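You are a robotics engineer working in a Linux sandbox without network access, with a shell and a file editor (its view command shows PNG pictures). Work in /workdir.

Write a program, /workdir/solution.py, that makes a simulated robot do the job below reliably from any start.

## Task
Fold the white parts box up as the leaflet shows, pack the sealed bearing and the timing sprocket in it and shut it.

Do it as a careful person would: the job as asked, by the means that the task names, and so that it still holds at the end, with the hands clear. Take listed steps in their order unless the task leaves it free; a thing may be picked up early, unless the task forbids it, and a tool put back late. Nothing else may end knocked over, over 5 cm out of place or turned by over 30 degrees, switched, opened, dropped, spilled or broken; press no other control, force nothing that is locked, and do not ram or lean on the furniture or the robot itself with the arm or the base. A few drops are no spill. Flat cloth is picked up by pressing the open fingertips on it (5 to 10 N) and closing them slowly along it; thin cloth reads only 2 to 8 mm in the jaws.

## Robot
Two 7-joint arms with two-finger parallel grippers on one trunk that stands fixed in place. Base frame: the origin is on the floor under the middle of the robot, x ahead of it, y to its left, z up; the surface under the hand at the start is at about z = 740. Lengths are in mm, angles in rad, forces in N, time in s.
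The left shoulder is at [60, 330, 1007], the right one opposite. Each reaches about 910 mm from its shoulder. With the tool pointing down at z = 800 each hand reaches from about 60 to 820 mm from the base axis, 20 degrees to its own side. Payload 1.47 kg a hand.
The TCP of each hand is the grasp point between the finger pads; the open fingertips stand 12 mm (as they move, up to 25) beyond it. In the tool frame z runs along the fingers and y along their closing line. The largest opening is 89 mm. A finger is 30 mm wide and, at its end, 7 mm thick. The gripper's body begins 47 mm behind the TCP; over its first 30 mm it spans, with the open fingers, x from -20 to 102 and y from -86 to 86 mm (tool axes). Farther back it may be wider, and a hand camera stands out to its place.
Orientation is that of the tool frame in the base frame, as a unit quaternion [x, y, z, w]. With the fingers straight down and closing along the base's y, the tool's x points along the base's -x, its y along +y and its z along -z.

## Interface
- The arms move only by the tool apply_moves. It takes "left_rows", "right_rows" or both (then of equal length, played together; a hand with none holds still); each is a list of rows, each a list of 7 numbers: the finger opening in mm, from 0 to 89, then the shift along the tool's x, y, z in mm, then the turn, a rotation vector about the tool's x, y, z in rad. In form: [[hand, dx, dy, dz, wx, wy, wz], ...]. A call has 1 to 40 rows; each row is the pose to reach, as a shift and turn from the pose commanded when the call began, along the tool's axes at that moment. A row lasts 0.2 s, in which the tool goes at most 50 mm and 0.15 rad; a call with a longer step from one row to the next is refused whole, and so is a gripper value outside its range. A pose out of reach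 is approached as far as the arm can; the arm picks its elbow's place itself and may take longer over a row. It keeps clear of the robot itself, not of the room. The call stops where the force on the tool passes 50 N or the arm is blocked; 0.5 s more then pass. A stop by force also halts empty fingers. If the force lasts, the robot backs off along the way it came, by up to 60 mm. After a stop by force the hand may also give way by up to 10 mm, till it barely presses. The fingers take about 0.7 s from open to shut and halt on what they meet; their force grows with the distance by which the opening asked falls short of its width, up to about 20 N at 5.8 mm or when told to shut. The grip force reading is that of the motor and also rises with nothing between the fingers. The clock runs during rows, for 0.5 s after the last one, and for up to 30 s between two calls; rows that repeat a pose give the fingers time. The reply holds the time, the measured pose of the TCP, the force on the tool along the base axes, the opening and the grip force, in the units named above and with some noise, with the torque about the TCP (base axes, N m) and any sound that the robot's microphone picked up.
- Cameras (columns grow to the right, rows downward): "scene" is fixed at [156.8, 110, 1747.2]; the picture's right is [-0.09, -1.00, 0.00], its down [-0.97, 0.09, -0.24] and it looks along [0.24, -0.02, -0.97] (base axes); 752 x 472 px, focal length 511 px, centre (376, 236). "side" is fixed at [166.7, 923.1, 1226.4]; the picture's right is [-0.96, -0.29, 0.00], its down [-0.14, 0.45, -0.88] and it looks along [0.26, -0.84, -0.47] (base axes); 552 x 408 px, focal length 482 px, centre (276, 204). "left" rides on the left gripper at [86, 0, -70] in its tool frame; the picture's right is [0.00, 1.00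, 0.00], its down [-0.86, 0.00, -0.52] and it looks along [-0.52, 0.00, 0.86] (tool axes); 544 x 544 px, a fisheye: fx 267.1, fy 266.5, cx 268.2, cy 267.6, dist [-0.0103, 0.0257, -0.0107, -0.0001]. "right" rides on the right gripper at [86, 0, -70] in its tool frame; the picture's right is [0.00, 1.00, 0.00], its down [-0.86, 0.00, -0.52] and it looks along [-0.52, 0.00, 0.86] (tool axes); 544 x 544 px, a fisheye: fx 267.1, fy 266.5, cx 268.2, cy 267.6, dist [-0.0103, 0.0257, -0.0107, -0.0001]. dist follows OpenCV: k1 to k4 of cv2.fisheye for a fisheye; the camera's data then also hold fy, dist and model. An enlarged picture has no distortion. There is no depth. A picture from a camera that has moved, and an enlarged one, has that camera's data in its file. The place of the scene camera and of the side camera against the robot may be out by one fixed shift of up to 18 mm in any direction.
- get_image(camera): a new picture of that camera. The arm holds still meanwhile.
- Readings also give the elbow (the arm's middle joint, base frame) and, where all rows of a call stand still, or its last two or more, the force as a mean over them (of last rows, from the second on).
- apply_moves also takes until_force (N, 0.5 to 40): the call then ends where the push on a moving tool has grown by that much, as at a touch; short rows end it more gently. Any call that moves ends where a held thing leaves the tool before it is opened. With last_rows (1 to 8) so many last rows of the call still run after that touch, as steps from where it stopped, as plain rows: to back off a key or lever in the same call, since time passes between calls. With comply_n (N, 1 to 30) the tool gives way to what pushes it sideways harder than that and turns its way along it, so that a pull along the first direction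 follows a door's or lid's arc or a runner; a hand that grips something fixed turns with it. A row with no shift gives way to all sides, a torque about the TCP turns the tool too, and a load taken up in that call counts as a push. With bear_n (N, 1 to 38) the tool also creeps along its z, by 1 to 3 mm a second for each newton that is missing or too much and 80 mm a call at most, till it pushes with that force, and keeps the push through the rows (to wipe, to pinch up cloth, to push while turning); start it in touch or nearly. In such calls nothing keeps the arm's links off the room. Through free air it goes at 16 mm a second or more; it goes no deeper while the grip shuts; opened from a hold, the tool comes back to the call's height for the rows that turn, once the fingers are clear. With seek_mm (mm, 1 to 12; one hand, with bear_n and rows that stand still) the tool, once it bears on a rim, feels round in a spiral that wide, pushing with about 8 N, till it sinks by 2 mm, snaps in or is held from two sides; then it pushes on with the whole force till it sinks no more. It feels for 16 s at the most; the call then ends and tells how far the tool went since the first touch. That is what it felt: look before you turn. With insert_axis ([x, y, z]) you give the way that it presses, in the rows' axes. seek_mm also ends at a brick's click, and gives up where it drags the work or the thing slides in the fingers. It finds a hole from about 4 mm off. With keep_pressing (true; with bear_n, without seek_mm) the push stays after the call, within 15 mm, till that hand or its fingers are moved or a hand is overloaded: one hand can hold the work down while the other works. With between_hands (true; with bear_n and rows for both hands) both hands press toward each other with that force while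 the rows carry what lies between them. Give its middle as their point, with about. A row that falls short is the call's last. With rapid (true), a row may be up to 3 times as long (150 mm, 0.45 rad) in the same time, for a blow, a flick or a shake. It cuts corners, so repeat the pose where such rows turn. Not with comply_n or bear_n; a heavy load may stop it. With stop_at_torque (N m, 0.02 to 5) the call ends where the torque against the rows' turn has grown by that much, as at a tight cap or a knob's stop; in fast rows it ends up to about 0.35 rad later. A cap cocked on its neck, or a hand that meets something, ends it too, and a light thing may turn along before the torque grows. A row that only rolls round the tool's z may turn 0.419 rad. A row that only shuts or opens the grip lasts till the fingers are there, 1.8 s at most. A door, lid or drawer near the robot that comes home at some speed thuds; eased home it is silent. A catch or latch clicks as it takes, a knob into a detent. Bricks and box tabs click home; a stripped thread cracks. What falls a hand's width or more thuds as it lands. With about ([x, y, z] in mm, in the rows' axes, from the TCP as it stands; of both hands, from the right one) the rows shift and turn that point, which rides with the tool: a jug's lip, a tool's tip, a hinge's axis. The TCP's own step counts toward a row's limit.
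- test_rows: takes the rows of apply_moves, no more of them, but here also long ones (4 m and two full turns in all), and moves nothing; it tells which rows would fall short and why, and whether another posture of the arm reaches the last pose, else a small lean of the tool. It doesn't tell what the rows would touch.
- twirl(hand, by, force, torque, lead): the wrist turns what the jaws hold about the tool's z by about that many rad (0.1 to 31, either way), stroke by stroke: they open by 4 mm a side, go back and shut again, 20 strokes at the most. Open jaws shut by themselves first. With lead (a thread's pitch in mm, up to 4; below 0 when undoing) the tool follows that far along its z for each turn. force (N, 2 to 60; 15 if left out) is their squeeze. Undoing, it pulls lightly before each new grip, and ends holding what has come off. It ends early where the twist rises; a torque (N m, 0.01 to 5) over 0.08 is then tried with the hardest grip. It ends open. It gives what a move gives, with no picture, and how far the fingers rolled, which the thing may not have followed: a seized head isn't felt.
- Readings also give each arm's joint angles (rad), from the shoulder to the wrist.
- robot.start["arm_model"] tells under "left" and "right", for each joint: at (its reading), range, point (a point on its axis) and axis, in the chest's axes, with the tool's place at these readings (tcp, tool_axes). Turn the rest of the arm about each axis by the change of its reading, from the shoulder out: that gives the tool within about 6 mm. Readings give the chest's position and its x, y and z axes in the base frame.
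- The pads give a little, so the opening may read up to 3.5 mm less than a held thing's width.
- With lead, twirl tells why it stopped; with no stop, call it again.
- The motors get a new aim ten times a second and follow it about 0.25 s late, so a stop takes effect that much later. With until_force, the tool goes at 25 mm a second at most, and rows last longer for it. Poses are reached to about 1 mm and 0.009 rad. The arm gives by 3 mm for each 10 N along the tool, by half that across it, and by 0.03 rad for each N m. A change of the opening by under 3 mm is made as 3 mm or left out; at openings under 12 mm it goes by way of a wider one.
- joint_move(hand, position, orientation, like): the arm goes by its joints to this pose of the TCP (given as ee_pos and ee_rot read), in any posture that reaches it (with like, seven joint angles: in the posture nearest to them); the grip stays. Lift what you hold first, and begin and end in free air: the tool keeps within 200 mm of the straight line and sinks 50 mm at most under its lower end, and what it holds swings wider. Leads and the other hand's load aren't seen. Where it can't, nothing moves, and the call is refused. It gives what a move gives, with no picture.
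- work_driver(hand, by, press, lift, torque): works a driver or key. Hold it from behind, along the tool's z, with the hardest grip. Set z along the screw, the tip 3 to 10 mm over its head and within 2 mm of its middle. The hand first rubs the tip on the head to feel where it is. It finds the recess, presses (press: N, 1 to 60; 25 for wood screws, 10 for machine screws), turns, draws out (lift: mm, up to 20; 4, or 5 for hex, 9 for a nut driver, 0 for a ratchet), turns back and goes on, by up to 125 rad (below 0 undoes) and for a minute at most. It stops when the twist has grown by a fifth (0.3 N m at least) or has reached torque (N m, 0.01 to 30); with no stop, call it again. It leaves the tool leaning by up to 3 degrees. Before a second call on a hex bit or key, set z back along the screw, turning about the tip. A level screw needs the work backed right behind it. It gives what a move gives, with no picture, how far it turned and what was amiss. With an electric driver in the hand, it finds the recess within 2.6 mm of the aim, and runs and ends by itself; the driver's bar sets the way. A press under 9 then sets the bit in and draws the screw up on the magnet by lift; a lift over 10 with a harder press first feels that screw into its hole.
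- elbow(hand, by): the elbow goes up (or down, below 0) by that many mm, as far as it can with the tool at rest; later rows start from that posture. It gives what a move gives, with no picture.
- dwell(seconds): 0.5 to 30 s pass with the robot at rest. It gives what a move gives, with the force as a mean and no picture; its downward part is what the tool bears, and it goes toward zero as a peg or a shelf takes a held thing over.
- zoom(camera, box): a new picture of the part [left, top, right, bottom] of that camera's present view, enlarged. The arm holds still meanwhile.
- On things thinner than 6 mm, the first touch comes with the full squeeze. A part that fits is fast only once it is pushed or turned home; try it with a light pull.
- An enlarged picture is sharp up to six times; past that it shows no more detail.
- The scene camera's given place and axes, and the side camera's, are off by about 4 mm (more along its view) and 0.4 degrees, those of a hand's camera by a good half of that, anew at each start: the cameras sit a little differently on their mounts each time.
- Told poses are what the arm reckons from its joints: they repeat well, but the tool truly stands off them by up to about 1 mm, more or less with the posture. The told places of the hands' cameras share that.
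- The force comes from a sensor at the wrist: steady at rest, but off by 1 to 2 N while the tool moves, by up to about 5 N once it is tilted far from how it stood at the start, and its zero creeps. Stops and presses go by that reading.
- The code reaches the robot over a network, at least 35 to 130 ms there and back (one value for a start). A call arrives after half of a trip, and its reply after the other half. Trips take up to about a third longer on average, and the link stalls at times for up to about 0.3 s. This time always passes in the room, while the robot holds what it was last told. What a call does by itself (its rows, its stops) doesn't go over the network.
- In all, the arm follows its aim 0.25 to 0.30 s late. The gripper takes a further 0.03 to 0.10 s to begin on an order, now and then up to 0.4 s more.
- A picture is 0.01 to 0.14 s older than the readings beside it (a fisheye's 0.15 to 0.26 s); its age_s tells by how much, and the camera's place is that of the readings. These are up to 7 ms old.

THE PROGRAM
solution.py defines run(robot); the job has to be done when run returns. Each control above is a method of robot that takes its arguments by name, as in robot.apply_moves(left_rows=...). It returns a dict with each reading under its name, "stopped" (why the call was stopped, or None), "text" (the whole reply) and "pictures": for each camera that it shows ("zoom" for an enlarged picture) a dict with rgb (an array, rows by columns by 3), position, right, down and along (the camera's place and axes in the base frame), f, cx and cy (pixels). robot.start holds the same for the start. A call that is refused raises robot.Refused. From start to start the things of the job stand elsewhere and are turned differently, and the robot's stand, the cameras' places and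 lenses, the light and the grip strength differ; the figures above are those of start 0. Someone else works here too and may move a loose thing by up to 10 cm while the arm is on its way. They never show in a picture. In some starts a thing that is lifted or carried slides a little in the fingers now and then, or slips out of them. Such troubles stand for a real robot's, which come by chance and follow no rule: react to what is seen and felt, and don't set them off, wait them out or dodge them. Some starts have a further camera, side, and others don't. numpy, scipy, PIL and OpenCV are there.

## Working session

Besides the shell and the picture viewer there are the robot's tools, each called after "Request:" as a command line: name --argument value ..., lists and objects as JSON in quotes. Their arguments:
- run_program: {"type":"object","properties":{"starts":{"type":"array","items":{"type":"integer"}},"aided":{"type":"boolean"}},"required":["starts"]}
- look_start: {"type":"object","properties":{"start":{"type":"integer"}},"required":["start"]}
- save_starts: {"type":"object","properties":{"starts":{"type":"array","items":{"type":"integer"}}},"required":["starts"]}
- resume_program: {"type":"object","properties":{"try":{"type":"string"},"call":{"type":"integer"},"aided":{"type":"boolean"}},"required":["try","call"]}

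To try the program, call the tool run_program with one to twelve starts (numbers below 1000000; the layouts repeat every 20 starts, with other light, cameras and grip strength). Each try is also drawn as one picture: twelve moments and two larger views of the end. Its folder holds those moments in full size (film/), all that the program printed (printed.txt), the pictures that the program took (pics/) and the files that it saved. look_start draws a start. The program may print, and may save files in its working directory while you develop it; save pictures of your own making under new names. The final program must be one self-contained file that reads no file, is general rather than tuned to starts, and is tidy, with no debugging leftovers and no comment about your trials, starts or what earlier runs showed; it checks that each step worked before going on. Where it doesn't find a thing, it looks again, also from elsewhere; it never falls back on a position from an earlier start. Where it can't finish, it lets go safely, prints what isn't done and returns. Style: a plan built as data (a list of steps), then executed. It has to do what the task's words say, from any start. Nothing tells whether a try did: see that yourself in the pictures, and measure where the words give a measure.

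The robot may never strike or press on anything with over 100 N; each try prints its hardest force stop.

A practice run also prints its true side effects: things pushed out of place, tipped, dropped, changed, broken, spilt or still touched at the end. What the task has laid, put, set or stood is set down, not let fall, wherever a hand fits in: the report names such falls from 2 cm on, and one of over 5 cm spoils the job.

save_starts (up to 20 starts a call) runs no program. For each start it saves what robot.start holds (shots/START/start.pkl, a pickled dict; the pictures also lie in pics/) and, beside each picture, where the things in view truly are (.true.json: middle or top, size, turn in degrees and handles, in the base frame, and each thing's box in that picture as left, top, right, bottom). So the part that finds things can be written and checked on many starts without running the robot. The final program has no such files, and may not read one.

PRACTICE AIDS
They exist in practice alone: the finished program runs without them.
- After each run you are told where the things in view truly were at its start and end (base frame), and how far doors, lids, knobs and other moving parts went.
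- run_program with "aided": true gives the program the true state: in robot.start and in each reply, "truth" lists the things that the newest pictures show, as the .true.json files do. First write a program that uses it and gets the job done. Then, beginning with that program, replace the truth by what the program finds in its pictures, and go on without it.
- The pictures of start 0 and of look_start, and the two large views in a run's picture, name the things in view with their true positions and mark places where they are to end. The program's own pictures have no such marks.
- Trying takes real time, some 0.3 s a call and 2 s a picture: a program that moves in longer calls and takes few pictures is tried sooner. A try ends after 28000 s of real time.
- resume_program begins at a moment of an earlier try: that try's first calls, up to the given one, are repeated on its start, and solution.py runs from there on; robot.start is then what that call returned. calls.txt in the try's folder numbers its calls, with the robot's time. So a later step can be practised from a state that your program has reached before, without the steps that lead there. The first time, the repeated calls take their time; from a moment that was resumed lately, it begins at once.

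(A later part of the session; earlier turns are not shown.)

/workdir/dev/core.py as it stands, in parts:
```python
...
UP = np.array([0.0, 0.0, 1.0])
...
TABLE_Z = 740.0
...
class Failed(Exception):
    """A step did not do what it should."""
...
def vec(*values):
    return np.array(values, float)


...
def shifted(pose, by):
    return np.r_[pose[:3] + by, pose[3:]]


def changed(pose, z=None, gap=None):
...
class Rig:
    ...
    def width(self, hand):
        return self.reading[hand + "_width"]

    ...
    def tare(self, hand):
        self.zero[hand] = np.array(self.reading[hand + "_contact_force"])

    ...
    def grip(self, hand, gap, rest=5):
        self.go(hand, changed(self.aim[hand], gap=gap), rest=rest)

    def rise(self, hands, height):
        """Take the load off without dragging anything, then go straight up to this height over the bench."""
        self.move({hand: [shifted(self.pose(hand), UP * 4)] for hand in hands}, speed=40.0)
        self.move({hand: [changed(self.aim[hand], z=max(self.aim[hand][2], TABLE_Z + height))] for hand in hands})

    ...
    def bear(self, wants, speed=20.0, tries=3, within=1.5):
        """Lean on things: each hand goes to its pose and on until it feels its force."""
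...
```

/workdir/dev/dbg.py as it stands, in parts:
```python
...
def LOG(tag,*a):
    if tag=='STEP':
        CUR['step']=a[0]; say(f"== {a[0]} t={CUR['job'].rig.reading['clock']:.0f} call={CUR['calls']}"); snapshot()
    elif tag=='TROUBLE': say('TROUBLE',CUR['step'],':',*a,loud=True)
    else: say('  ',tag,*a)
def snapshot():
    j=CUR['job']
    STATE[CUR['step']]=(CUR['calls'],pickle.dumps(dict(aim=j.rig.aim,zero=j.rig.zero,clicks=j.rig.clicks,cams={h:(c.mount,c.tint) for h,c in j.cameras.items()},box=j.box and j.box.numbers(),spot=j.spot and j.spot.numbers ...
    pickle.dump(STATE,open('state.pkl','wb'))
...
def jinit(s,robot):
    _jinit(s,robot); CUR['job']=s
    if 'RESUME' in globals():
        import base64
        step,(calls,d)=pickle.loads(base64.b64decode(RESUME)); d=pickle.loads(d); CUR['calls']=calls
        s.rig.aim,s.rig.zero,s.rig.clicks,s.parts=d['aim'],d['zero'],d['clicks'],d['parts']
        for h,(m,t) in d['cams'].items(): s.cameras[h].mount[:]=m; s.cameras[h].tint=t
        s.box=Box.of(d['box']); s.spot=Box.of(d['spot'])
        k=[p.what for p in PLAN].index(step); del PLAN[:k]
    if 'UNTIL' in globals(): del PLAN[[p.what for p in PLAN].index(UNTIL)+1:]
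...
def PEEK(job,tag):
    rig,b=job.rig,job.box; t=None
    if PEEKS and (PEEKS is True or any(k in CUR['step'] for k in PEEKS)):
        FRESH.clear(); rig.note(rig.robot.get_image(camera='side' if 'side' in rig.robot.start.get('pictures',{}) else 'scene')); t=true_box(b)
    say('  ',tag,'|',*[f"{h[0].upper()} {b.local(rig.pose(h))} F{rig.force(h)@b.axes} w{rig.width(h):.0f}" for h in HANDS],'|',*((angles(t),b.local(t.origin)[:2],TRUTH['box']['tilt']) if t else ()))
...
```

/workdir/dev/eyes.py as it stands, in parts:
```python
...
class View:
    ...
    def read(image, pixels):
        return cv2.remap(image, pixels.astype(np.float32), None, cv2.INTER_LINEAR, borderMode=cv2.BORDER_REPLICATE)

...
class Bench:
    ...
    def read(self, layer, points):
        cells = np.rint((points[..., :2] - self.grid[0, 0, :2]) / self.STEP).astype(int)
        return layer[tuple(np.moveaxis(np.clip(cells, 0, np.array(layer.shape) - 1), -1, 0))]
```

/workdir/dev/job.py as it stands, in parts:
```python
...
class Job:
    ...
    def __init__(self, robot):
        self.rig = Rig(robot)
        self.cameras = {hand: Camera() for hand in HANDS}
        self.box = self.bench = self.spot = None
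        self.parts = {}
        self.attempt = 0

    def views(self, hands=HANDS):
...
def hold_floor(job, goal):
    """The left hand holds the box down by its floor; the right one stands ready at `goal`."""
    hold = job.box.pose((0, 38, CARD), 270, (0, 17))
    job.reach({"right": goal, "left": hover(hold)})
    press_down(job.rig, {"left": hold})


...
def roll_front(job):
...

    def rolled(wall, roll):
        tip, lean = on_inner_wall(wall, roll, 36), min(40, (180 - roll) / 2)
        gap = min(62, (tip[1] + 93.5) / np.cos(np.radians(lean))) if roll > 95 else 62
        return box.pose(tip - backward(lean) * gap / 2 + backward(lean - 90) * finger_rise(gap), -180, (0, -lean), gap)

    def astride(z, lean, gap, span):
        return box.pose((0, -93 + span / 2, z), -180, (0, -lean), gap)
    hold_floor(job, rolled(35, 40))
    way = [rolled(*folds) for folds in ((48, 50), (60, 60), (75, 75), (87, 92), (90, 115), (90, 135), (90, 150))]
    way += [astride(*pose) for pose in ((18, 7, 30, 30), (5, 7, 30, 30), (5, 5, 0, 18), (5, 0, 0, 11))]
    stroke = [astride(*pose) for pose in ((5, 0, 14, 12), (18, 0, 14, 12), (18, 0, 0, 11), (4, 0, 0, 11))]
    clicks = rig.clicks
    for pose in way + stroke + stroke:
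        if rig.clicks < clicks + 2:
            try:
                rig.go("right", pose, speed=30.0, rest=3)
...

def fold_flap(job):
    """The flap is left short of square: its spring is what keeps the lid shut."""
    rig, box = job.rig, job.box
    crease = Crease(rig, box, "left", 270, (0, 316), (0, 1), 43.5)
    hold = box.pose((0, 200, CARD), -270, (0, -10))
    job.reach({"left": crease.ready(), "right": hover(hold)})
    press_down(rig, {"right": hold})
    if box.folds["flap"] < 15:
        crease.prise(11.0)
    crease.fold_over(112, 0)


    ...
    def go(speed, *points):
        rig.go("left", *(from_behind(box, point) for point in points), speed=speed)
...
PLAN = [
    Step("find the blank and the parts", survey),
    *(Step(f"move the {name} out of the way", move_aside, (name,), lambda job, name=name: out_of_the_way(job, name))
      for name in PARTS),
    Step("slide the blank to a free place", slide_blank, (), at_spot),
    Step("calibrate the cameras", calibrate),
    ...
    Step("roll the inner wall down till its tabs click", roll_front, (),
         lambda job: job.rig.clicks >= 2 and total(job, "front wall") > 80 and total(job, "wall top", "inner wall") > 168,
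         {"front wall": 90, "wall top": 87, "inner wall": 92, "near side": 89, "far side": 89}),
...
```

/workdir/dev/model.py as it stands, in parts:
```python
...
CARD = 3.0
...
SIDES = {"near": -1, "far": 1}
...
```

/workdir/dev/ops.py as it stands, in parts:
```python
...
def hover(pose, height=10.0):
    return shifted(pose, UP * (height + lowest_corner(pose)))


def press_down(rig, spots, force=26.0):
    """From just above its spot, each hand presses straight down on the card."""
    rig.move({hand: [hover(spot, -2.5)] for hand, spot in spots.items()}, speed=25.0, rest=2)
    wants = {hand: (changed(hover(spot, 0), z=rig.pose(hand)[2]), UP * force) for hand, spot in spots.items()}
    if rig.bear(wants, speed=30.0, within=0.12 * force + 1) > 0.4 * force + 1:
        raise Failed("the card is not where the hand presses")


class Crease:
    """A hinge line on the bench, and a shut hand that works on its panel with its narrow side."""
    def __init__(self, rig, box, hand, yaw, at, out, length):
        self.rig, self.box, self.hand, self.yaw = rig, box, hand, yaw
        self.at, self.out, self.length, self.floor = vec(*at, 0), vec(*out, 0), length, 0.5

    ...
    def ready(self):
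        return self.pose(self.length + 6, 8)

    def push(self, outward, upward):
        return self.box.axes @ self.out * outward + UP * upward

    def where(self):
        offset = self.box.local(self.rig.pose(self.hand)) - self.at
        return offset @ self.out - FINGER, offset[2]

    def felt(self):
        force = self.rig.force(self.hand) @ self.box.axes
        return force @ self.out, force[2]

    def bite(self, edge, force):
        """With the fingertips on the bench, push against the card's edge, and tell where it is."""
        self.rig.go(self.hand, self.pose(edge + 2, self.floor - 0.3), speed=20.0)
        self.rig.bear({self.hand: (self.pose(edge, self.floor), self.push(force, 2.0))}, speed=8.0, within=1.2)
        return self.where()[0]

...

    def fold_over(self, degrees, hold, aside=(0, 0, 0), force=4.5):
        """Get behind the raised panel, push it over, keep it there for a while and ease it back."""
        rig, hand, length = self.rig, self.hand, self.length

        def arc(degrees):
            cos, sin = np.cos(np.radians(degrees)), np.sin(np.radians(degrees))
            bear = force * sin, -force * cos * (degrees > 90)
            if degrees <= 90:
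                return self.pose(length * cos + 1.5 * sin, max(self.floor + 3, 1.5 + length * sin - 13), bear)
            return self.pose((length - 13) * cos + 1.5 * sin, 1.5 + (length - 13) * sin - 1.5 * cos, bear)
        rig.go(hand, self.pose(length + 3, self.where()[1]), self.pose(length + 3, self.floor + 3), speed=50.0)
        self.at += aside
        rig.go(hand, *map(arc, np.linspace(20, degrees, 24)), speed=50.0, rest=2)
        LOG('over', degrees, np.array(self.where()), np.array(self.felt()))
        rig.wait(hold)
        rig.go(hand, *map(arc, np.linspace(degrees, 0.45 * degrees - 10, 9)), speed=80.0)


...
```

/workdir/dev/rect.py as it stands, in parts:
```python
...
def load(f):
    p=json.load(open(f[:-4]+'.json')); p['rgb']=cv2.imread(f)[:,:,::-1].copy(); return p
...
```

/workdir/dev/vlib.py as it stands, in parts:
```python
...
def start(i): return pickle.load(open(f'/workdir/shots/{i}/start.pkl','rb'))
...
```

```bash
cd /workdir/runs; for s in 2 13; do echo "--- $s"; sed -n '/== roll/,/== fold the near wing/p' 052_start$s/log.txt | sed -E 's/Ef-=[0-9]+ Ef\+=[0-9]+ Eb-=[0-9]+ Eb\+[=?][0-9]+ //; s/S-=[0-9]+ S\+=[0-9]+ //; s/L \[[^]]*\] F\[[^]]*\] w0//' | cut -c1-150 | awk 'NR>10' ; done; cat 0[2-5]*/log.txt */printed.txt 2>/dev/null | grep -h MSG | sed -E 's/[0-9.]+/N/g' | sort | uniq -c | sort -rn | head -20
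```

```text
--- 2
   roll |  R [  1.3 -77.8   8.8] F[-0.1 -1.9  5.5] w30 | F=89 T=97 I=57 [-0.3 -0. ] 0
   roll |  R [  1.2 -81.    7.4] F[2.4 2.9 1.7] w24 | F=89 T=90 I=72 [-0.3 -0. ] 0
   roll |  R [  0.9 -83.5   8.5] F[1.  3.  3.8] w18 | F=89 T=78 I=91 [-0.5 -0. ] 0
   roll |  R [  0.8 -84.4   8.4] F[-1.  -0.2  7. ] w17 | F=89 T=74 I=97 [-0.7 -0. ] 0
   roll |  R [ -0.9 -84.6  14.6] F[ 2.7  2.9 -6.6] w16 | F=89 T=74 I=97 B=2 [-2.1 -0.2] 2
   roll |  R [ -1.3 -87.9  15.2] F[-1.3 -0.9 -8.6] w10 | F=90 T=70 I=110 B=2 [-2.1 -0.2] 2
   roll |  R [ -0.  -87.8   9. ] F[-6.8 -5.6  6.9] w9 | F=90 T=72 I=108 [-1.3  0.2] 0
   roll |  R [ -0.8 -86.3   5.3] F[-0.1 -0.2  0.5] w14 | F=90 T=76 I=103 [-1.3  0.2] 0
   roll |  R [ -0.9 -86.5  17.9] F[-0.3 -0.3  0.3] w14 | F=90 T=77 I=102 [-1.3  0.2] 0
   roll |  R [ -0.7 -87.8  17.7] F[-1.1 -2.9  0.5] w10 | F=90 T=78 I=103 [-1.3  0.2] 0
   roll |  R [ -0.6 -87.6  17.5] F[-14.6  -9.2  30.2] w10 | F=90 T=78 I=102 [-1.3  0.4] 0
  FAIL right [ -0.8 -87.7  17.7] [ 506.   -90.1  757.7 -179.2    0.1    0.2   40. ] [-0.2 -0.4  0.2] [ 1.   0.5 -0.5  2.1  0.4  0.7  0.2]
TROUBLE roll the inner wall down till its tabs click : a move was cut short (out of reach)
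  FAIL right [ -0.1 -86.5  74.6] [ 506.7  -88.9  814.6 -179.1   -0.     0.2   62. ] [-0.5 -0.4  0.8] [ 1.   0.3 -0.6  2.1  0.3  0.8  0.3]
   true [504.5  -2.1   0.7] F=90 T=79 I=100 b[ 147.9 -305.6    9. ] s[  47.7 -324.5   10. ] tilt 0
   confirm 0.87 moved 0.1
   roll |  R [  -0.4 -145.1   59.2] F[ 0.2 -0.1  0.2] w62 | F=90 T=79 I=100 [-0.1  0.3] 0
   roll |  R [  -0.5 -120.7   62.3] F[-0.  -0.2 -0.2] w62 | F=90 T=79 I=100 [-0.1  0.5] 0
   roll |  R [ -0.  -92.1  53.4] F[ 0.1 -0.2  0.3] w62 | F=90 T=79 I=100 [-0.1  0.5] 0
   roll |  R [ -0.5 -74.2  36.4] F[0.1 0.1 0. ] w62 | F=90 T=79 I=100 [-0.1  0.5] 0
   roll |  R [ -0.5 -71.6  26.8] F[ 0.3 -0.1  0.1] w49 | F=90 T=79 I=100 [-0.1  0.5] 0
   roll |  R [  0.  -75.4  22. ] F[-0.  -0.5  0.1] w38 | F=90 T=79 I=100 [-0.7  0.5] 0
   roll |  R [  0.  -79.3  19.1] F[ 0.2 -0.2  0.2] w29 | F=90 T=79 I=100 [-0.9  0.5] 0
   roll |  R [ -0.7 -77.7  18.1] F[-0.1 -0.5  0.3] w30 | F=90 T=79 I=100 [-0.9  0.5] 0
   roll |  R [ -0.2 -77.8   5. ] F[-0.  -0.4  0. ] w29 | F=90 T=79 I=100 [-0.9  0.5] 0
  MSG heard: click, click
   roll |  R [ -0.4 -86.6   3.7] F[ 0.2 -3.1  0.4] w12 | F=90 T=80 I=100 [-0.9  0.5] 0
   pressed |  R [ -2.3 -88.6  53.7] F[ 2.2  2.  30.4] w0 | F=89 T=89 I=90 [-0.9  0.5] 0
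   true [502.6  -0.9   1.1] F=89 T=89 I=90 b[ 147.5 -308.     9. ] s[  47.1 -326.1   10. ] tilt 0
== fold the near wing t=584 call=372
--- 13
   roll |  R [  0.4 -78.   20. ] F[-0.7  0.6  3.4] w29 | F=88 T=94 I=52 [-0.1  2.3] 0
   roll |  R [  0.4 -77.7  18.2] F[-0.5 -0.1  2.7] w29 | F=88 T=96 I=52 [-0.1  2.3] 0
   roll |  R [  0.9 -77.3   5.9] F[0.3 0.5 3.6] w29 | F=89 T=97 I=59 [-0.1  2.3] 0
   roll |  R [  0.7 -82.6   5.4] F[0.5 2.4 2.1] w25 | F=89 T=92 I=69 [-0.1 -0.7] 0
   roll |  R [  1.  -90.1   6.6] F[-2.8 -2.5  6. ] w9 | F=90 T=71 I=109 [ 0.1 -0.7] 0
   roll |  R [  0.7 -87.    4.4] F[-0.2 -1.8 -1. ] w14 | F=90 T=77 I=102 [-0.1 -0.3] 0
   roll |  R [  0.5 -86.9  17.1] F[-0.3 -1.2 -0.5] w14 | F=90 T=78 I=101 [ 0.5 -0.1] 0
   roll |  R [  0.4 -86.9  17. ] F[ 0.6 -1.   0.2] w9 | F=90 T=78 I=102 [0.3 2.7] 0
   roll |  R [  1.4 -86.5  16.1] F[-9.7 -5.4 25.7] w10 | F=90 T=80 I=100 [0.9 2.9] 0
   roll |  R [  0.3 -86.8   4.1] F[ 0.2 -0.1  0. ] w14 | F=90 T=80 I=99 [1.1 2.9] 0
   roll |  R [  0.3 -87.   17. ] F[ 0.  -0.1 -0.1] w14 | F=90 T=80 I=99 [1.1 2.9] 0
   roll |  R [  0.2 -86.8  17. ] F[0.2 0.8 0.1] w10 | F=90 T=81 I=100 [1.1 2.7] 0
   roll |  R [  1.5 -86.2  16.9] F[-10.6  -5.   26.3] w10 | F=90 T=81 I=100 [2.1 3.3] 0
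  FAIL right [  2.  -86.5  16.7] [ 506.2  -81.3  756.7 -180.7   -0.3    0.1   40. ] [0.1 0.1 0.2] [ 1.   0.5 -0.5  2.1  0.4  0.7  0.3]
TROUBLE roll the inner wall down till its tabs click : a move was cut short (out of reach)
  FAIL right [  0.3 -87.6  73.5] [ 504.5  -82.4  813.5 -180.7   -0.1    0.1   62. ] [-0.2 -0.2 -0.3] [ 1.1  0.4 -0.6  2.1  0.3  0.8  0.3]
   true [507.7   7.6  -0.4] F=90 T=81 I=98 b[  78.4 -274.     9. ] s[ 223.7 -187.    10. ] tilt 0
   confirm 0.89 moved 0.1
   roll |  R [  -0.2 -144.8   59.6] F[ 0.2 -0.2 -0.3] w62 | F=90 T=81 I=98 [ 0.1 -0. ] 0
   roll |  R [  -0.3 -121.4   61.4] F[-0.2 -0.2 -0.2] w62 | F=90 T=81 I=98 [-0.1 -0. ] 0
   roll |  R [  0.  -92.2  53.8] F[ 0.2 -0.4 -0.1] w62 | F=90 T=81 I=98 [-0.1 -0. ] 0
   roll |  R [ -0.3 -74.1  36.2] F[-0.1 -0.   0.3] w62 | F=90 T=81 I=98 [-0.1 -0. ] 0
   roll |  R [ -0.3 -72.   26.8] F[0.3 0.  0.2] w49 | F=90 T=81 I=98 [-0.1 -0. ] 0
   roll |  R [ -0.5 -75.4  22.3] F[-0.2 -0.8  0.3] w38 | F=90 T=81 I=98 [-0.1 -0. ] 0
   roll |  R [  0.1 -79.5  19.7] F[ 0.1 -0.2  0. ] w29 | F=90 T=81 I=98 [-0.1 -0. ] 0
   roll |  R [ -0.8 -79.1  17.3] F[-1.3 -2.5  0.3] w30 | F=90 T=81 I=98 [-0.1 -0. ] 0
   roll |  R [ -0.1 -78.8   5.3] F[ 0.8 -2.   1.4] w30 | F=90 T=81 I=98 [-0.1  0.2] 0
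   roll |  R [ -0.3 -87.9   3.9] F[ 0.6 -4.8  0.2] w12 | F=90 T=81 I=99 [-0.1  0.8] 0
   roll |  R [ -0.3 -88.8   4.1] F[ 0.6 -2.6 -0.2] w9 | F=90 T=81 I=99 [-0.3  0.8] 0
   roll |  R [ -0.5 -87.1   5.1] F[-0.   0.3  0.1] w14 | F=90 T=82 I=98 [-0.3  0.8] 0
   roll |  R [ -0.5 -87.   17.9] F[ 0.2  0.3 -0.3] w14 | F=90 T=82 I=98 [-0.3  0.8] 0
   roll |  R [ -0.4 -88.5  17.8] F[-0.8 -2.2  0. ] w10 | F=90 T=82 I=98 [-0.3  0.8] 0
   roll |  R [ -0.4 -88.2  17.7] F[-14.1  -8.9  29.3] w10 | F=90 T=82 I=98 [-0.3  0.8] 0
   roll |  R [ -0.6 -87.5   4.9] F[-0.4  0.3  0.2] w14 | F=90 T=82 I=98 [-0.3  0.8] 0
   roll |  R [ -0.1 -86.8  18.2] F[ 0.1  0.1 -0.1] w14 | F=90 T=82 I=98 [-0.3  0.8] 0
   roll |  R [ -0.2 -88.7  17.8] F[-1.1 -2.2  0.4] w10 | F=90 T=82 I=98 [-0.3  0.8] 0
   roll |  R [ -0.1 -88.5  17.8] F[-12.3  -8.3  28.8] w10 | F=90 T=82 I=98 [-0.3  0.8] 0
  FAIL right [ -0.4 -88.7  17.9] [ 506.6  -81.   757.9 -180.3    0.2    0.1   40. ] [ 0.   0.4 -0.1] [ 1.   0.5 -0.5  2.1  0.3  0.7  0.3]
TROUBLE roll the inner wall down till its tabs click : a move was cut short (out of reach)
  FAIL right [ -0.3 -87.7  73.5] [ 506.7  -80.1  813.5 -180.5   -0.     0.    62. ] [ 0.2  0.2 -0.2] [ 1.   0.4 -0.5  2.   0.2  0.8  0.3]
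   true [507.2   8.4   0. ] F=90 T=82 I=97 b[  76.8 -275.4    9. ] s[ 222.8 -189.4   10. ] tilt 0
   confirm 0.86 moved 0.2
   roll |  R [  -0.3 -144.5   59.6] F[ 0.1 -0.1  0.2] w62 | F=90 T=82 I=97 [0.4 0. ] 0
   roll |  R [  -0.7 -121.1   62.4] F[ 0.  -0.3  0. ] w62 | F=90 T=82 I=97 [0.1 0. ] 0
   roll |  R [ -0.8 -92.1  53.3] F[-0.2  0.1  0.4] w62 | F=90 T=82 I=97 [0.1 0. ] 0
   roll |  R [ -0.5 -73.8  37. ] F[0.  0.  0.3] w62 | F=90 T=82 I=97 [0.1 0. ] 0
   roll |  R [ -0.2 -71.7  27.5] F[-0.1  0.1  0.1] w49 | F=90 T=82 I=97 [0.1 0. ] 0
   roll |  R [ -0.  -75.8  23.2] F[0.2 0.2 0.1] w38 | F=90 T=82 I=97 [0.1 0. ] 0
   roll |  R [  0.4 -79.6  19.1] F[-0.2 -0.1 -0.3] w29 | F=90 T=82 I=97 [0.1 0. ] 0
   roll |  R [ -0.5 -79.1  18. ] F[-1.1 -2.   0.2] w30 | F=90 T=82 I=97 [0.1 0. ] 0
   roll |  R [  0.6 -78.7   6. ] F[-0.2 -2.2  1.9] w30 | F=90 T=82 I=97 [0.1 0.2] 0
   roll |  R [  0.6 -88.2   4.5] F[ 2.1 -4.1  0.3] w12 | F=90 T=82 I=98 [-0.1  0.4] 0
   roll |  R [  0.1 -89.    4.6] F[ 2.1 -2.4  0.2] w9 | F=90 T=83 I=98 [-0.4  0.4] 0
   roll |  R [  0.  -86.9   5.9] F[-0.1  0.4 -0.4] w14 | F=90 T=83 I=96 [-0.4  0.4] 0
   roll |  R [ -0.1 -86.6  18.6] F[-0.2  0.4 -0.2] w14 | F=90 T=83 I=96 [-0.4  0.4] 0
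   roll |  R [  0.  -89.   18.5] F[-0.4 -2.2  0.5] w10 | F=90 T=83 I=97 [-0.4  0.6] 0
   roll |  R [  0.2 -88.9  18.2] F[-15.   -6.5  30.6] w10 | F=90 T=83 I=97 [-0.4  0.6] 0
   roll |  R [ -0.2 -86.8   5.6] F[0.2 0.2 0.1] w14 | F=90 T=83 I=96 [-0.4  0.6] 0
   roll |  R [ -0.2 -86.7  18.9] F[ 0.3  0.4 -0.1] w14 | F=90 T=83 I=96 [-0.4  0.6] 0
   roll |  R [ -0.3 -88.9  18.6] F[-0.8 -2.1 -0.1] w10 | F=90 T=83 I=98 [-0.4  0.6] 0
   roll |  R [ -0.1 -88.6  18.4] F[-15.5  -6.7  30.5] w10 | F=90 T=83 I=98 [-0.4  0.6] 0
  FAIL right [ -0.3 -88.8  18.6] [ 507.   -80.4  758.6 -180.2    0.3   -0.    40. ] [0.  0.3 0.1] [ 1.4  0.7 -1.   2.   0.8  0.9 -0. ]
TROUBLE roll the inner wall down till its tabs click : a move was cut short (out of reach)
  FAIL right [ -0.2 -87.4  75. ] [ 507.1  -79.1  815.  -180.1    0.1   -0.1   62. ] [0.  0.4 0.4] [ 1.5  0.6 -1.1  2.   0.6  0.9  0.1]
   true [506.8   8.9   0. ] F=90 T=83 I=96 b[  77.2 -275.9    9. ] s[ 223.2 -189.9   10. ] tilt 0
   confirm 0.90 moved 0.1
   roll |  R [  -0.5 -145.5   59.3] F[ 0.2  0.1 -0.3] w62 | F=90 T=83 I=96 [0.4 0.1] 0
   roll |  R [  -0.  -121.    62.2] F[ 0.4 -0.4  0.1] w62 | F=90 T=83 I=96 [0.4 0.1] 0
   roll |  R [ -0.8 -92.2  53.1] F[0.4 0.3 0. ] w62 | F=90 T=83 I=96 [0.4 0.1] 0
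   roll |  R [  0.2 -74.7  36.5] F[ 0.7  0.  -0.2] w62 | F=90 T=83 I=96 [0.4 0.1] 0
   roll |  R [ -0.1 -71.7  27.2] F[0.5 0.  0. ] w49 | F=90 T=83 I=96 [0.4 0.1] 0
   roll |  R [  0.1 -75.4  22.7] F[ 0.2 -0.2 -0.3] w38 | F=90 T=83 I=96 [0.4 0.1] 0
   roll |  R [ -0.3 -79.5  18.8] F[ 0.4  0.6 -0.1] w30 | F=90 T=83 I=96 [0.4 0.1] 0
   roll |  R [ -0.4 -78.9  17.4] F[-0.7 -1.9 -1. ] w30 | F=90 T=83 I=96 [0.1 0.1] 0
   roll |  R [ -0.2 -78.8   5.6] F[ 1.6 -1.4  0.9] w30 | F=90 T=83 I=96 [0.1 0.3] 0
   roll |  R [ -0.2 -87.9   3.9] F[ 1.5 -4.1  0.3] w12 | F=90 T=83 I=97 [0.1 0.3] 0
   roll |  R [ -0.3 -88.8   3.7] F[ 1.8 -2.6  0.1] w9 | F=90 T=84 I=97 [0.1 0.3] 0
   roll |  R [ -0.5 -87.2   5.4] F[0.6 0.2 0.2] w14 | F=90 T=84 I=96 [0.1 0.3] 0
   roll |  R [ -0.1 -87.   17.9] F[0.1 0.4 0. ] w14 | F=90 T=84 I=96 [0.1 0.3] 0
   roll |  R [ -0.4 -88.8  17.9] F[ 0.8 -1.9  0.1] w10 | F=90 T=84 I=97 [0.1 0.3] 0
   roll |  R [ -0.3 -88.5  17.9] F[-13.6  -9.1  29.8] w10 | F=90 T=84 I=97 [0.1 0.7] 0
   roll |  R [ -0.1 -86.9   4.6] F[ 0.   0.7 -0.1] w13 | F=90 T=83 I=96 [0.1 0.9] 0
   roll |  R [ -0.1 -87.4  18.1] F[ 0.4  0.6 -0.1] w13 | F=90 T=83 I=96 [0.1 0.9] 0
   roll |  R [ -0.6 -88.7  17.9] F[ 1.1 -2.   0. ] w10 | F=90 T=84 I=97 [0.1 0.9] 0
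   roll |  R [ -0.5 -88.5  17.9] F[-13.8  -9.1  29.8] w10 | F=90 T=84 I=97 [0.1 0.9] 0
  FAIL right [ -0.8 -88.6  18. ] [ 506.   -79.7  758.  -180.1    0.     0.2   40. ] [ 0.4  0.5 -0.2] [ 1.   0.5 -0.5  2.1  0.3  0.7  0.3]
TROUBLE roll the inner wall down till its tabs click : a move was cut short (out of reach)
  FAIL right [ -0.6 -87.7  73.8] [ 506.1  -78.8  813.8 -180.1   -0.1    0.2   62. ] [ 0.   0.7 -0.4] [ 1.   0.4 -0.5  2.   0.2  0.8  0.3]
   true [507.2   9.9   0. ] F=90 T=84 I=96 b[  76.8 -276.9    9. ] s[ 222.8 -190.9   10. ] tilt 0
END t= 792.7
      8   MSG stopped in row N (right hand): the held thing left the tool; the commanded pose is now the measured one
      7   MSG stops so far: N, the hardest at N N
      4   MSG heard: click, click
      3   MSG stopped in row N (right hand): the force on the tool passed its limit at N N (the readings are from after the stop); the commanded pose is now the measured one
      3   MSG stopped in row N (left hand): the force on the tool passed its limit at N N (the readings are from after the stop); the commanded pose is now the measured one
      3   MSG right hand out of reach, approached as far as the arm can: row N (row N: joint N, N at its end (N is at the shoulder); short by N mm and N rad)
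      2   MSG taken
      1   MSG stopped in row N (right hand): the force on the tool passed its limit at N N (the readings are from after the stop) (hand on the other arm); the commanded pose is now the measured one
      1   MSG right hand out of reach, approached as far as the arm can: row N (row N: the arm would meet the other arm; short by N mm and N rad)
      1   MSG right hand out of reach, approached as far as the arm can: row N (row N: the arm is stretched; short by N mm and N rad)
      1   MSG left hand out of reach, approached as far as the arm can: row N (row N: the arm would meet the other arm; short by N mm and N rad)
```

```bash
cd /workdir/runs; cat 052_start13/printed.txt | cut -c1-600 | tail -20; ls 052_start13/pics | tail -5; grep -n -i "click" 052_start*/log.txt 0[0-4]*/printed.txt 0[0-4]*/log.txt 2>/dev/null | cut -c1-200 | head -20; sed -n '/== roll/,/== fold the near wing/p' 052_start8/log.txt | sed -E 's/Ef-=[0-9]+ Ef\+=[0-9]+ Eb-=[0-9]+ Eb\+[=?][0-9]+ //; s/S-=[0-9]+ S\+=[0-9]+ //; s/L \[[^]]*\] F\[[^]]*\] w0//' | cut -c1-150 | awk 'NR>10'
```

```text
TROUBLE roll the inner wall down till its tabs click : a move was cut short (out of reach)
TROUBLE roll the inner wall down till its tabs click : a move was cut short (out of reach)
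TROUBLE roll the inner wall down till its tabs click : a move was cut short (out of reach)
TROUBLE roll the inner wall down till its tabs click : a move was cut short (out of reach)
Could not roll the inner wall down till its tabs click: it did not hold after 4 attempts.
Not done: roll the inner wall down till its tabs click; fold the near wing; fold the far wing; fold the flap; raise the back wall and the lid; pack the bearing; pack the sprocket; shut the lid
568_side.png
582_left.json
582_left.png
583_right.json
583_right.png
052_start13/log.txt:52:== roll the inner wall down till its tabs click t=495 call=281
052_start13/log.txt:76:TROUBLE roll the inner wall down till its tabs click : a move was cut short (out of reach)
052_start13/log.txt:100:TROUBLE roll the inner wall down till its tabs click : a move was cut short (out of reach)
052_start13/log.txt:124:TROUBLE roll the inner wall down till its tabs click : a move was cut short (out of reach)
052_start13/log.txt:148:TROUBLE roll the inner wall down till its tabs click : a move was cut short (out of reach)
052_start2/log.txt:50:== roll the inner wall down till its tabs click t=442 call=253
052_start2/log.txt:72:TROUBLE roll the inner wall down till its tabs click : a move was cut short (out of reach)
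052_start2/log.txt:85:  MSG heard: click, click
052_start5/log.txt:55:== roll the inner wall down till its tabs click t=516 call=313
052_start5/log.txt:79:  MSG heard: click, click
052_start5/log.txt:82:TROUBLE roll the inner wall down till its tabs click : a move was cut short (out of reach)
052_start8/log.txt:52:== roll the inner wall down till its tabs click t=463 call=280
052_start8/log.txt:76:  MSG heard: click, click
052_start8/log.txt:79:TROUBLE roll the inner wall down till its tabs click : a move was cut short (out of reach)
032_start7/printed.txt:4:  MSG heard: click, click
  MSG stopped in row 4 (right hand): the held thing left the tool; the commanded pose is now the measured one
  FAIL right [  0.7 -78.7  20.1] [ 477.5  -73.8  760.1 -178.8    0.4  -15.3   29.2] [-0.2  0.6  1.1] [ 1.2  0.4 -0.7  2.2  0.9  0.7 -0.2]
   roll |  R [  0.5 -79.2  19.9] F[0.6 1.6 2.4] w30 | F=88 T=95 I=50 [-0.1 -0.7] 0
   roll |  R [ -0.2 -79.4  18.7] F[-1.1 -1.1  4.2] w30 | F=88 T=96 I=51 [-0.5 -1.3] 0
   roll |  R [  0.5 -78.7   6.2] F[0.5 0.1 3.8] w30 | F=89 T=97 I=58 [-0.1 -0.9] 0
   roll |  R [ -0.1 -83.6   6.1] F[0.6 1.3 3.2] w26 | F=89 T=96 I=64 [-0.6 -3.5] 0
   roll |  R [  0.3 -86.5   7. ] F[-0.1  1.5  4.4] w26 | F=89 T=94 I=66 [-0.2 -6.3] 0
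   roll |  R [  0.7 -86.8   7.2] F[-0.4 -0.9  4.3] w23 | F=89 T=87 I=77 [-0.  -5.3] 0
   roll |  R [  0.5 -88.2  17.7] F[ 1.  -2.5 -0.8] w18 | F=89 T=75 I=95 B=3 [ 0.2 -4.3] 3
   roll |  R [  0.5 -89.5  17.9] F[ 0.8 -3.8 -0.3] w14 | F=89 T=71 I=104 B=3 [ 0.  -4.1] 3
   roll |  R [  0.6 -86.6   7. ] F[-2.2 -1.2  6.7] w9 | F=90 T=72 I=109 [-0.1  1.7] 0
   roll |  R [  0.1 -87.1   4.5] F[-0.1  0.1  0.1] w14 | F=90 T=77 I=102 [-0.1  1.7] 0
   roll |  R [ -0.1 -87.   17.6] F[0.1 0.2 0.3] w14 | F=90 T=78 I=102 [-0.1  1.7] 0
   roll |  R [ -0.2 -87.   17.6] F[-0.8  0.1 -0.3] w10 | F=90 T=79 I=102 [-0.1  1.3] 0
  MSG heard: click, click
   roll |  R [  1.5 -86.4  16.7] F[-9.2 -3.4 26.6] w10 | F=90 T=81 I=100 [0.9 1.7] 0
  FAIL right [  1.5 -86.4  16.7] [ 478.4  -81.5  756.7 -178.7   -0.1   -0.2   40. ] [0.  0.  0.2] [ 1.3  0.5 -0.8  2.2  0.6  0.7  0.1]
TROUBLE roll the inner wall down till its tabs click : a move was cut short (out of reach)
  FAIL right [  0.6 -86.8  74.1] [ 477.6  -81.9  814.1 -178.7   -0.2   -0.2   62. ] [0.  0.1 0.2] [ 1.4  0.4 -0.9  2.1  0.4  0.8  0.2]
   true [476.3   6.6   1.1] F=90 T=81 I=98 b[ -72.6 -273.3    9. ] s[ 201.8 -149.6   10. ] tilt 0
== fold the near wing t=536 call=345
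```

```bash
cd /workdir/runs; python3 - <<'E'
import json,glob
f=sorted(glob.glob('052_start13/pics/*.json'))[-1]
d=json.load(open(f)); print(f, list(d)[:20])
import pickle
st=pickle.load(open('../shots/13/start.pkl','rb'))
print(st.keys())
d=json.load(open(glob.glob('../shots/13/**/*scene.true.json',recursive=True)[0]))
for t in (d['things'] if isinstance(d,dict) else d):
    if 'inner' in t['name'] or 'leaf' in t['name'] or t['name']=='white parts box': print(t)
E
grep -v "^ *$" 028_start7/printed.txt | cut -c1-220 | tail -40
```

```text
052_start13/pics/583_right.json ['position', 'right', 'down', 'along', 'f', 'cx', 'cy', 'fy', 'dist', 'model', 'age_s']
dict_keys(['stopped', 'text', 'clock', 'left_ee_pos', 'left_ee_rot', 'left_contact_force', 'left_torque', 'left_width', 'left_gripper_force', 'left_joint angles', 'left_elbow', 'right_ee_pos', 'right_ee_rot', 'right_contact_force', 'right_torque', 'right_width', 'right_gripper_force', 'right_joint angles', 'right_elbow', 'chest position', 'chest axes', 'pictures', 'arm_model'])
{'name': 'white parts box', 'centre': [535.0, 61.0, 741.0], 'size': [173.0, 183.0, 3.0], 'yaw': -21.0, 'tilt': 0, 'foot_top_z': [740.0, 743.0], 'box': [290, 165, 425, 298]}
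{'name': 'white parts box inner wall', 'centre': [473.0, -102.0, 741.0], 'handles': [[467.0, -118.0, 741.0]], 'moves': 'turns', 'axis': [-0.94, 0.35, 0.0], 'pivot': [482.0, -79.0, 741.0], 'now': 0.0, 'shut_open': [90.0, 0.0], 'box': [251, 256, 333, 338]}
fwd | L [ 2.7 87.5 26.3] F[-0.  -0.2  5.8] w91 R [  0.  -34.8  57.1] F[-0.3 -0.7  1.4] w0 | S-=86 S+=87 Ef-=98 Ef+=98 Eb-=90 Eb+=89 F=91 T=73 I=15 box[451.0, 8.0, 741.0],1.0,t0 t=288
105 | L [ 2.8 87.6 26.1] F[ 0.5 -0.3  5. ] w91 R [  1.4 -31.5  46.5] F[ 1.1 -1.1  4. ] w0 | S-=87 S+=87 Ef-=97 Ef+=98 Eb-=90 Eb+=89 F=91 T=70 I=33 box[451.0, 8.0, 741.0],1.0,t0 t=290
120 | L [ 2.  87.6 25.6] F[ 0.1 -0.2  4.5] w91 R [  0.6 -33.3  34.7] F[1.7 0.6 2.2] w0 | S-=88 S+=88 Ef-=94 Ef+=94 Eb-=90 Eb+=89 F=91 T=75 I=44 box[451.0, 8.0, 741.0],1.0,t0 t=291
135 | L [ 1.9 87.8 25.3] F[ 0.2 -0.1  4. ] w91 R [  0.8 -38.5  26. ] F[1.4 1.2 2.6] w0 | S-=88 S+=88 Ef-=93 Ef+=93 Eb-=90 Eb+=89 F=90 T=77 I=56 box[451.0, 8.0, 741.0],1.0,t0 t=293
released | L [ 2.  87.7 26. ] F[-0.6  0.4  5.4] w91 R [   0.1 -106.3  110.2] F[ 0.3 -0.  -0.4] w0 | S-=87 S+=87 Ef-=89 Ef+=89 Eb-=90 Eb+=89 F=58 T=43 I=26 box[451.0, 8.0, 741.0],1.0,t0 t=297
```

```bash
cd /workdir/dev; python3 - <<'E'
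import re
s=open('ops.py').read()
a=s.index('    def bite(self'); b=s.index('    def fold_over')
s=s[:a]+'''    def touch(self):
        """Feel for the card's edge just above the bench, and tell where it is."""
        self.rig.go(self.hand, self.pose(self.length + 7, 1.3), speed=25.0, rest=2)
        if self.felt()[1] > 2.0 and self.where()[1] > 2.3:
            raise Failed("the finger stands on the card instead of beside it")
        for away in self.length - np.arange(1.5, 12, 2):
            self.rig.go(self.hand, self.pose(away, 1.3), speed=15.0, rest=2)
            if self.felt()[0] > 1.3:
                return self.where()[0]
        raise Failed("the card's edge is not where it was seen")

    def bite(self, edge, force):
        """With the fingertips down on the bench, push against the card's edge, and tell where it is."""
        self.rig.go(self.hand, self.pose(edge + 1.5, self.where()[1]), self.pose(edge + 1.5, -0.8),
                    self.pose(edge - 2.5, -0.8), speed=10.0, rest=2)
        LOG('seat', np.array(self.where()), np.array(self.felt()))
        self.rig.bear({self.hand: (self.pose(*self.where()), self.push(force, 2.0))}, speed=8.0, within=1.2)
        LOG('bite', np.array(self.where()), np.array(self.felt()))
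        return self.where()[0]

    def prise(self, force, upto=46, sag=0.0):
        """Lift the panel's edge off the bench by friction, far enough for the crease to set."""
        rig, hand, length = self.rig, self.hand, self.length

        def arc(degrees):
            angle, reach = np.radians(degrees), length - sag * min(1, degrees / 20) ** 2
            return shifted(start, self.push(reach * np.cos(angle) - length, reach * np.sin(angle) + min(2, degrees / 2)))
        for more in (1.0, 1.15, 1.3):
            edge = self.touch()
            LOG('touch', np.array(self.where()), np.array(self.felt()))
            edge = self.bite(edge, 0.75 * force * more)
            rig.go(hand, shifted(rig.aim[hand], UP * 5), speed=3.0)
            rig.go(hand, self.pose(edge + 2.5, 4), speed=10.0)
            edge = self.bite(edge + 0.5, force * more)
            start = rig.aim[hand]
            angles = np.r_[np.degrees(np.arange(1, 11) / length), np.linspace(630 / length, upto, 20)]
            rig.go(hand, *map(arc, angles), speed=30.0, rest=2)
            LOG('prise', edge - length, np.array(self.where()), np.array(self.felt()))
            if self.felt()[0] > 2.0:
                self.at += self.out * (edge + 1 - length)
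                return
            rig.go(hand, self.pose(length + 6, self.where()[1]), self.ready(), speed=50.0)
        raise Failed("the card's edge slid off the finger")

'''+s[b:]
s=s.replace("self.at, self.out, self.length, self.floor = vec(*at, 0), vec(*out, 0), length, 0.5","self.at, self.out, self.length = vec(*at, 0), vec(*out, 0), length")
s=s.replace("max(self.floor + 3, 1.5","max(3.5, 1.5").replace("self.pose(length + 3, self.floor + 3)","self.pose(length + 3, 3.5)")
open('ops.py','w').write(s)
s=open('job.py').read()
a=s.index("    hold_floor(job, rolled(35, 40))"); b=s.index("def fold_flap")
s=s[:a]+'''
    def follow(*poses):
        for pose in poses:
            for _ in range(3):
                with suppress(Slipped):     # the springy wall gives way between the jaws
                    rig.go("right", pose, speed=30.0, rest=3)
                    break
            PEEK(job, 'roll')
    hold_floor(job, rolled(35, 40))
    follow(*(rolled(*folds) for folds in ((48, 50), (60, 60), (75, 75), (87, 92), (90, 115), (90, 135), (90, 150))))
    follow(astride(18, 3, 30, 30))
    for _ in range(5):
        gap = rig.width("right")
        follow(astride(6, 0, gap + 2, gap), astride(6, 9, 0, gap - 8), astride(12, 9, 0, gap - 8))
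        if rig.width("right") < 14:
            break
    follow(*(astride(*pose) for pose in ((5, 0, 0, 11), (5, 0, 14, 12), (15, 0, 14, 12), (15, 0, 0, 11), (4, 0, 0, 11))))
    rig.go("right", rig.pose("right"), speed=30.0)
    rig.grip("right", 40)
    rig.go("right", changed(rig.aim["right"], z=TABLE_Z + 105), speed=80.0)
    press_tabs(job)


def press_tabs(job):
    rig, top = job.rig, job.box.pose((0, -88, 56), -270)
    rig.go("right", changed(top, z=TABLE_Z + 105), hover(top), rest=2)
    rig.tare("right")
    PEEK(job, 'above')
    for force in (8, 16, 25, 34):
        rig.bear({"right": (changed(top, z=min(top[2], rig.pose("right")[2])), UP * force)})
        PEEK(job, 'pressed')
    job.tabs_home = rig.clicks >= 2 or 52 < rig.pose("right")[2] - TABLE_Z < 54.8
    rig.rise(["right"], 110)


def fold_wing(job, where):
    rig, box, side = job.rig, job.box, SIDES[where]
    crease = Crease(rig, box, "left", 0, (82 * side, 236), (side, 0), 44.3)
    hold = box.pose((-58 * side, 220, CARD), -270, (0, -24))
    job.reach({"left": crease.ready(), "right": hover(hold)})
    press_down(rig, {"right": hold})
    if box.folds[f"{where} wing"] < 15:
        crease.prise(11.0)
    crease.fold_over(173, 2, aside=(0, 20, 0))


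'''+s[b:]
s=s.replace("job.rig.clicks >= 2 and total","job.tabs_home and total").replace("        self.attempt = 0\n","        self.attempt, self.tabs_home = 0, False\n")
open('job.py','w').write(s)
s=open('dbg.py').read()
s=s.replace("        k=[p.what for p in PLAN].index(step); del PLAN[:k]","        k=[p.what for p in PLAN].index(step); del PLAN[:k]; s.bench=d.get('bench'); s.tabs_home=d.get('tabs',False)")
s=s.replace("parts=j.parts)))","parts=j.parts,tabs=j.tabs_home)))")
open('dbg.py','w').write(s)
E
./mk USE_TRUTH=True "PEEKS=['roll','back wall','shut']"; cat mock.py; timeout 300 python3 mock.py 8 | tail -5
```

```text
import sys,os,pickle,copy; sys.path.insert(0,'/workdir'); os.makedirs('/tmp/mock',exist_ok=True); os.chdir('/tmp/mock')
for f in ('log.txt','looks.pkl'):
    if os.path.exists(f): os.remove(f)
import numpy as np, solution as S
from scipy.spatial.transform import Rotation as R
n=sys.argv[1] if len(sys.argv)>1 else '8'
L=pickle.load(open(f'/workdir/runs/050_start{n}/looks.pkl','rb'))
class Robot:
    class Refused(Exception): pass
    def __init__(s):
        s.start=pickle.load(open(f'/workdir/shots/{n}/start.pkl','rb')); s.r={k:v for k,v in s.start.items() if k!='pictures'}; s.r['text']=''; s.k=0; s.calls=0; s.pics=0
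    def out(s,t): s.r['clock']+=t+.1; s.calls+=1; return dict(s.r)
    def apply_moves(s,**kw):
        for k,rows in kw.items():
            h=k[:-5]; p=np.array(s.r[h+'_ee_pos']); q=R.from_quat(s.r[h+'_ee_rot']); a=np.zeros(7); assert 1<=len(rows)<=40
            for b in np.array(rows):
                d=np.linalg.norm(b[1:4]-a[1:4]); w=(R.from_rotvec(a[4:]).inv()*R.from_rotvec(b[4:])).as_rotvec()
                assert 0<=b[0]<=89 and d<=50 and (np.linalg.norm(w)<=.15 or (d<1e-6 and np.hypot(*w[:2])<1e-6 and abs(w[2])<.419)),(d,w); a=b
            s.r[h+'_ee_pos']=list(p+q.apply(a[1:4])); s.r[h+'_ee_rot']=list((q*R.from_rotvec(a[4:])).as_quat()); s.r[h+'_width']=a[0]
        return s.out(.2*len(rows)+.5)
    def joint_move(s,hand,position,orientation,like):
        s.r[hand+'_ee_pos']=position; s.r[hand+'_ee_rot']=orientation; s.r[hand+'_joint angles']=like; return s.out(2)
    def dwell(s,seconds): return s.out(seconds)
    def get_image(s,camera):
        s.pics+=1
        if camera not in S.HANDS: return s.out(0)
        h,p,_=L[s.k%4]; s.k+=1; return dict(s.out(0),pictures={camera:p})
S.Crease.felt=lambda s:(5,0); S.Job.confirm=lambda s,h:None; S.is_holding=lambda r:True; S.Rig.bear=lambda s,w,**k:(s.move({h:[p] for h,(p,f) in w.items()},speed=20,rest=2),setattr(s,'clicks',s.clicks+(s.force('right')[0]==0 and 'roll' in S.CUR['step'])),0)[2]
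S._track=lambda v,b,e:b.folded(e); S.refine0=S.refine; fp=S.find_part
S.find_part=lambda v,n,m,h,b=None: fp(v,n,m,h,b) if b else (np.array(m) if h[0]>100 else None)
S.refine=lambda v,b,*a,**k: S.refine0(v,b,*a,**k) if 'find' in S.CUR['step'] else b
r=Robot(); S.run(r); print(r.r['clock'],r.calls,r.pics)
The box is folded, packed and shut.
785.0000000000019 462 74
```

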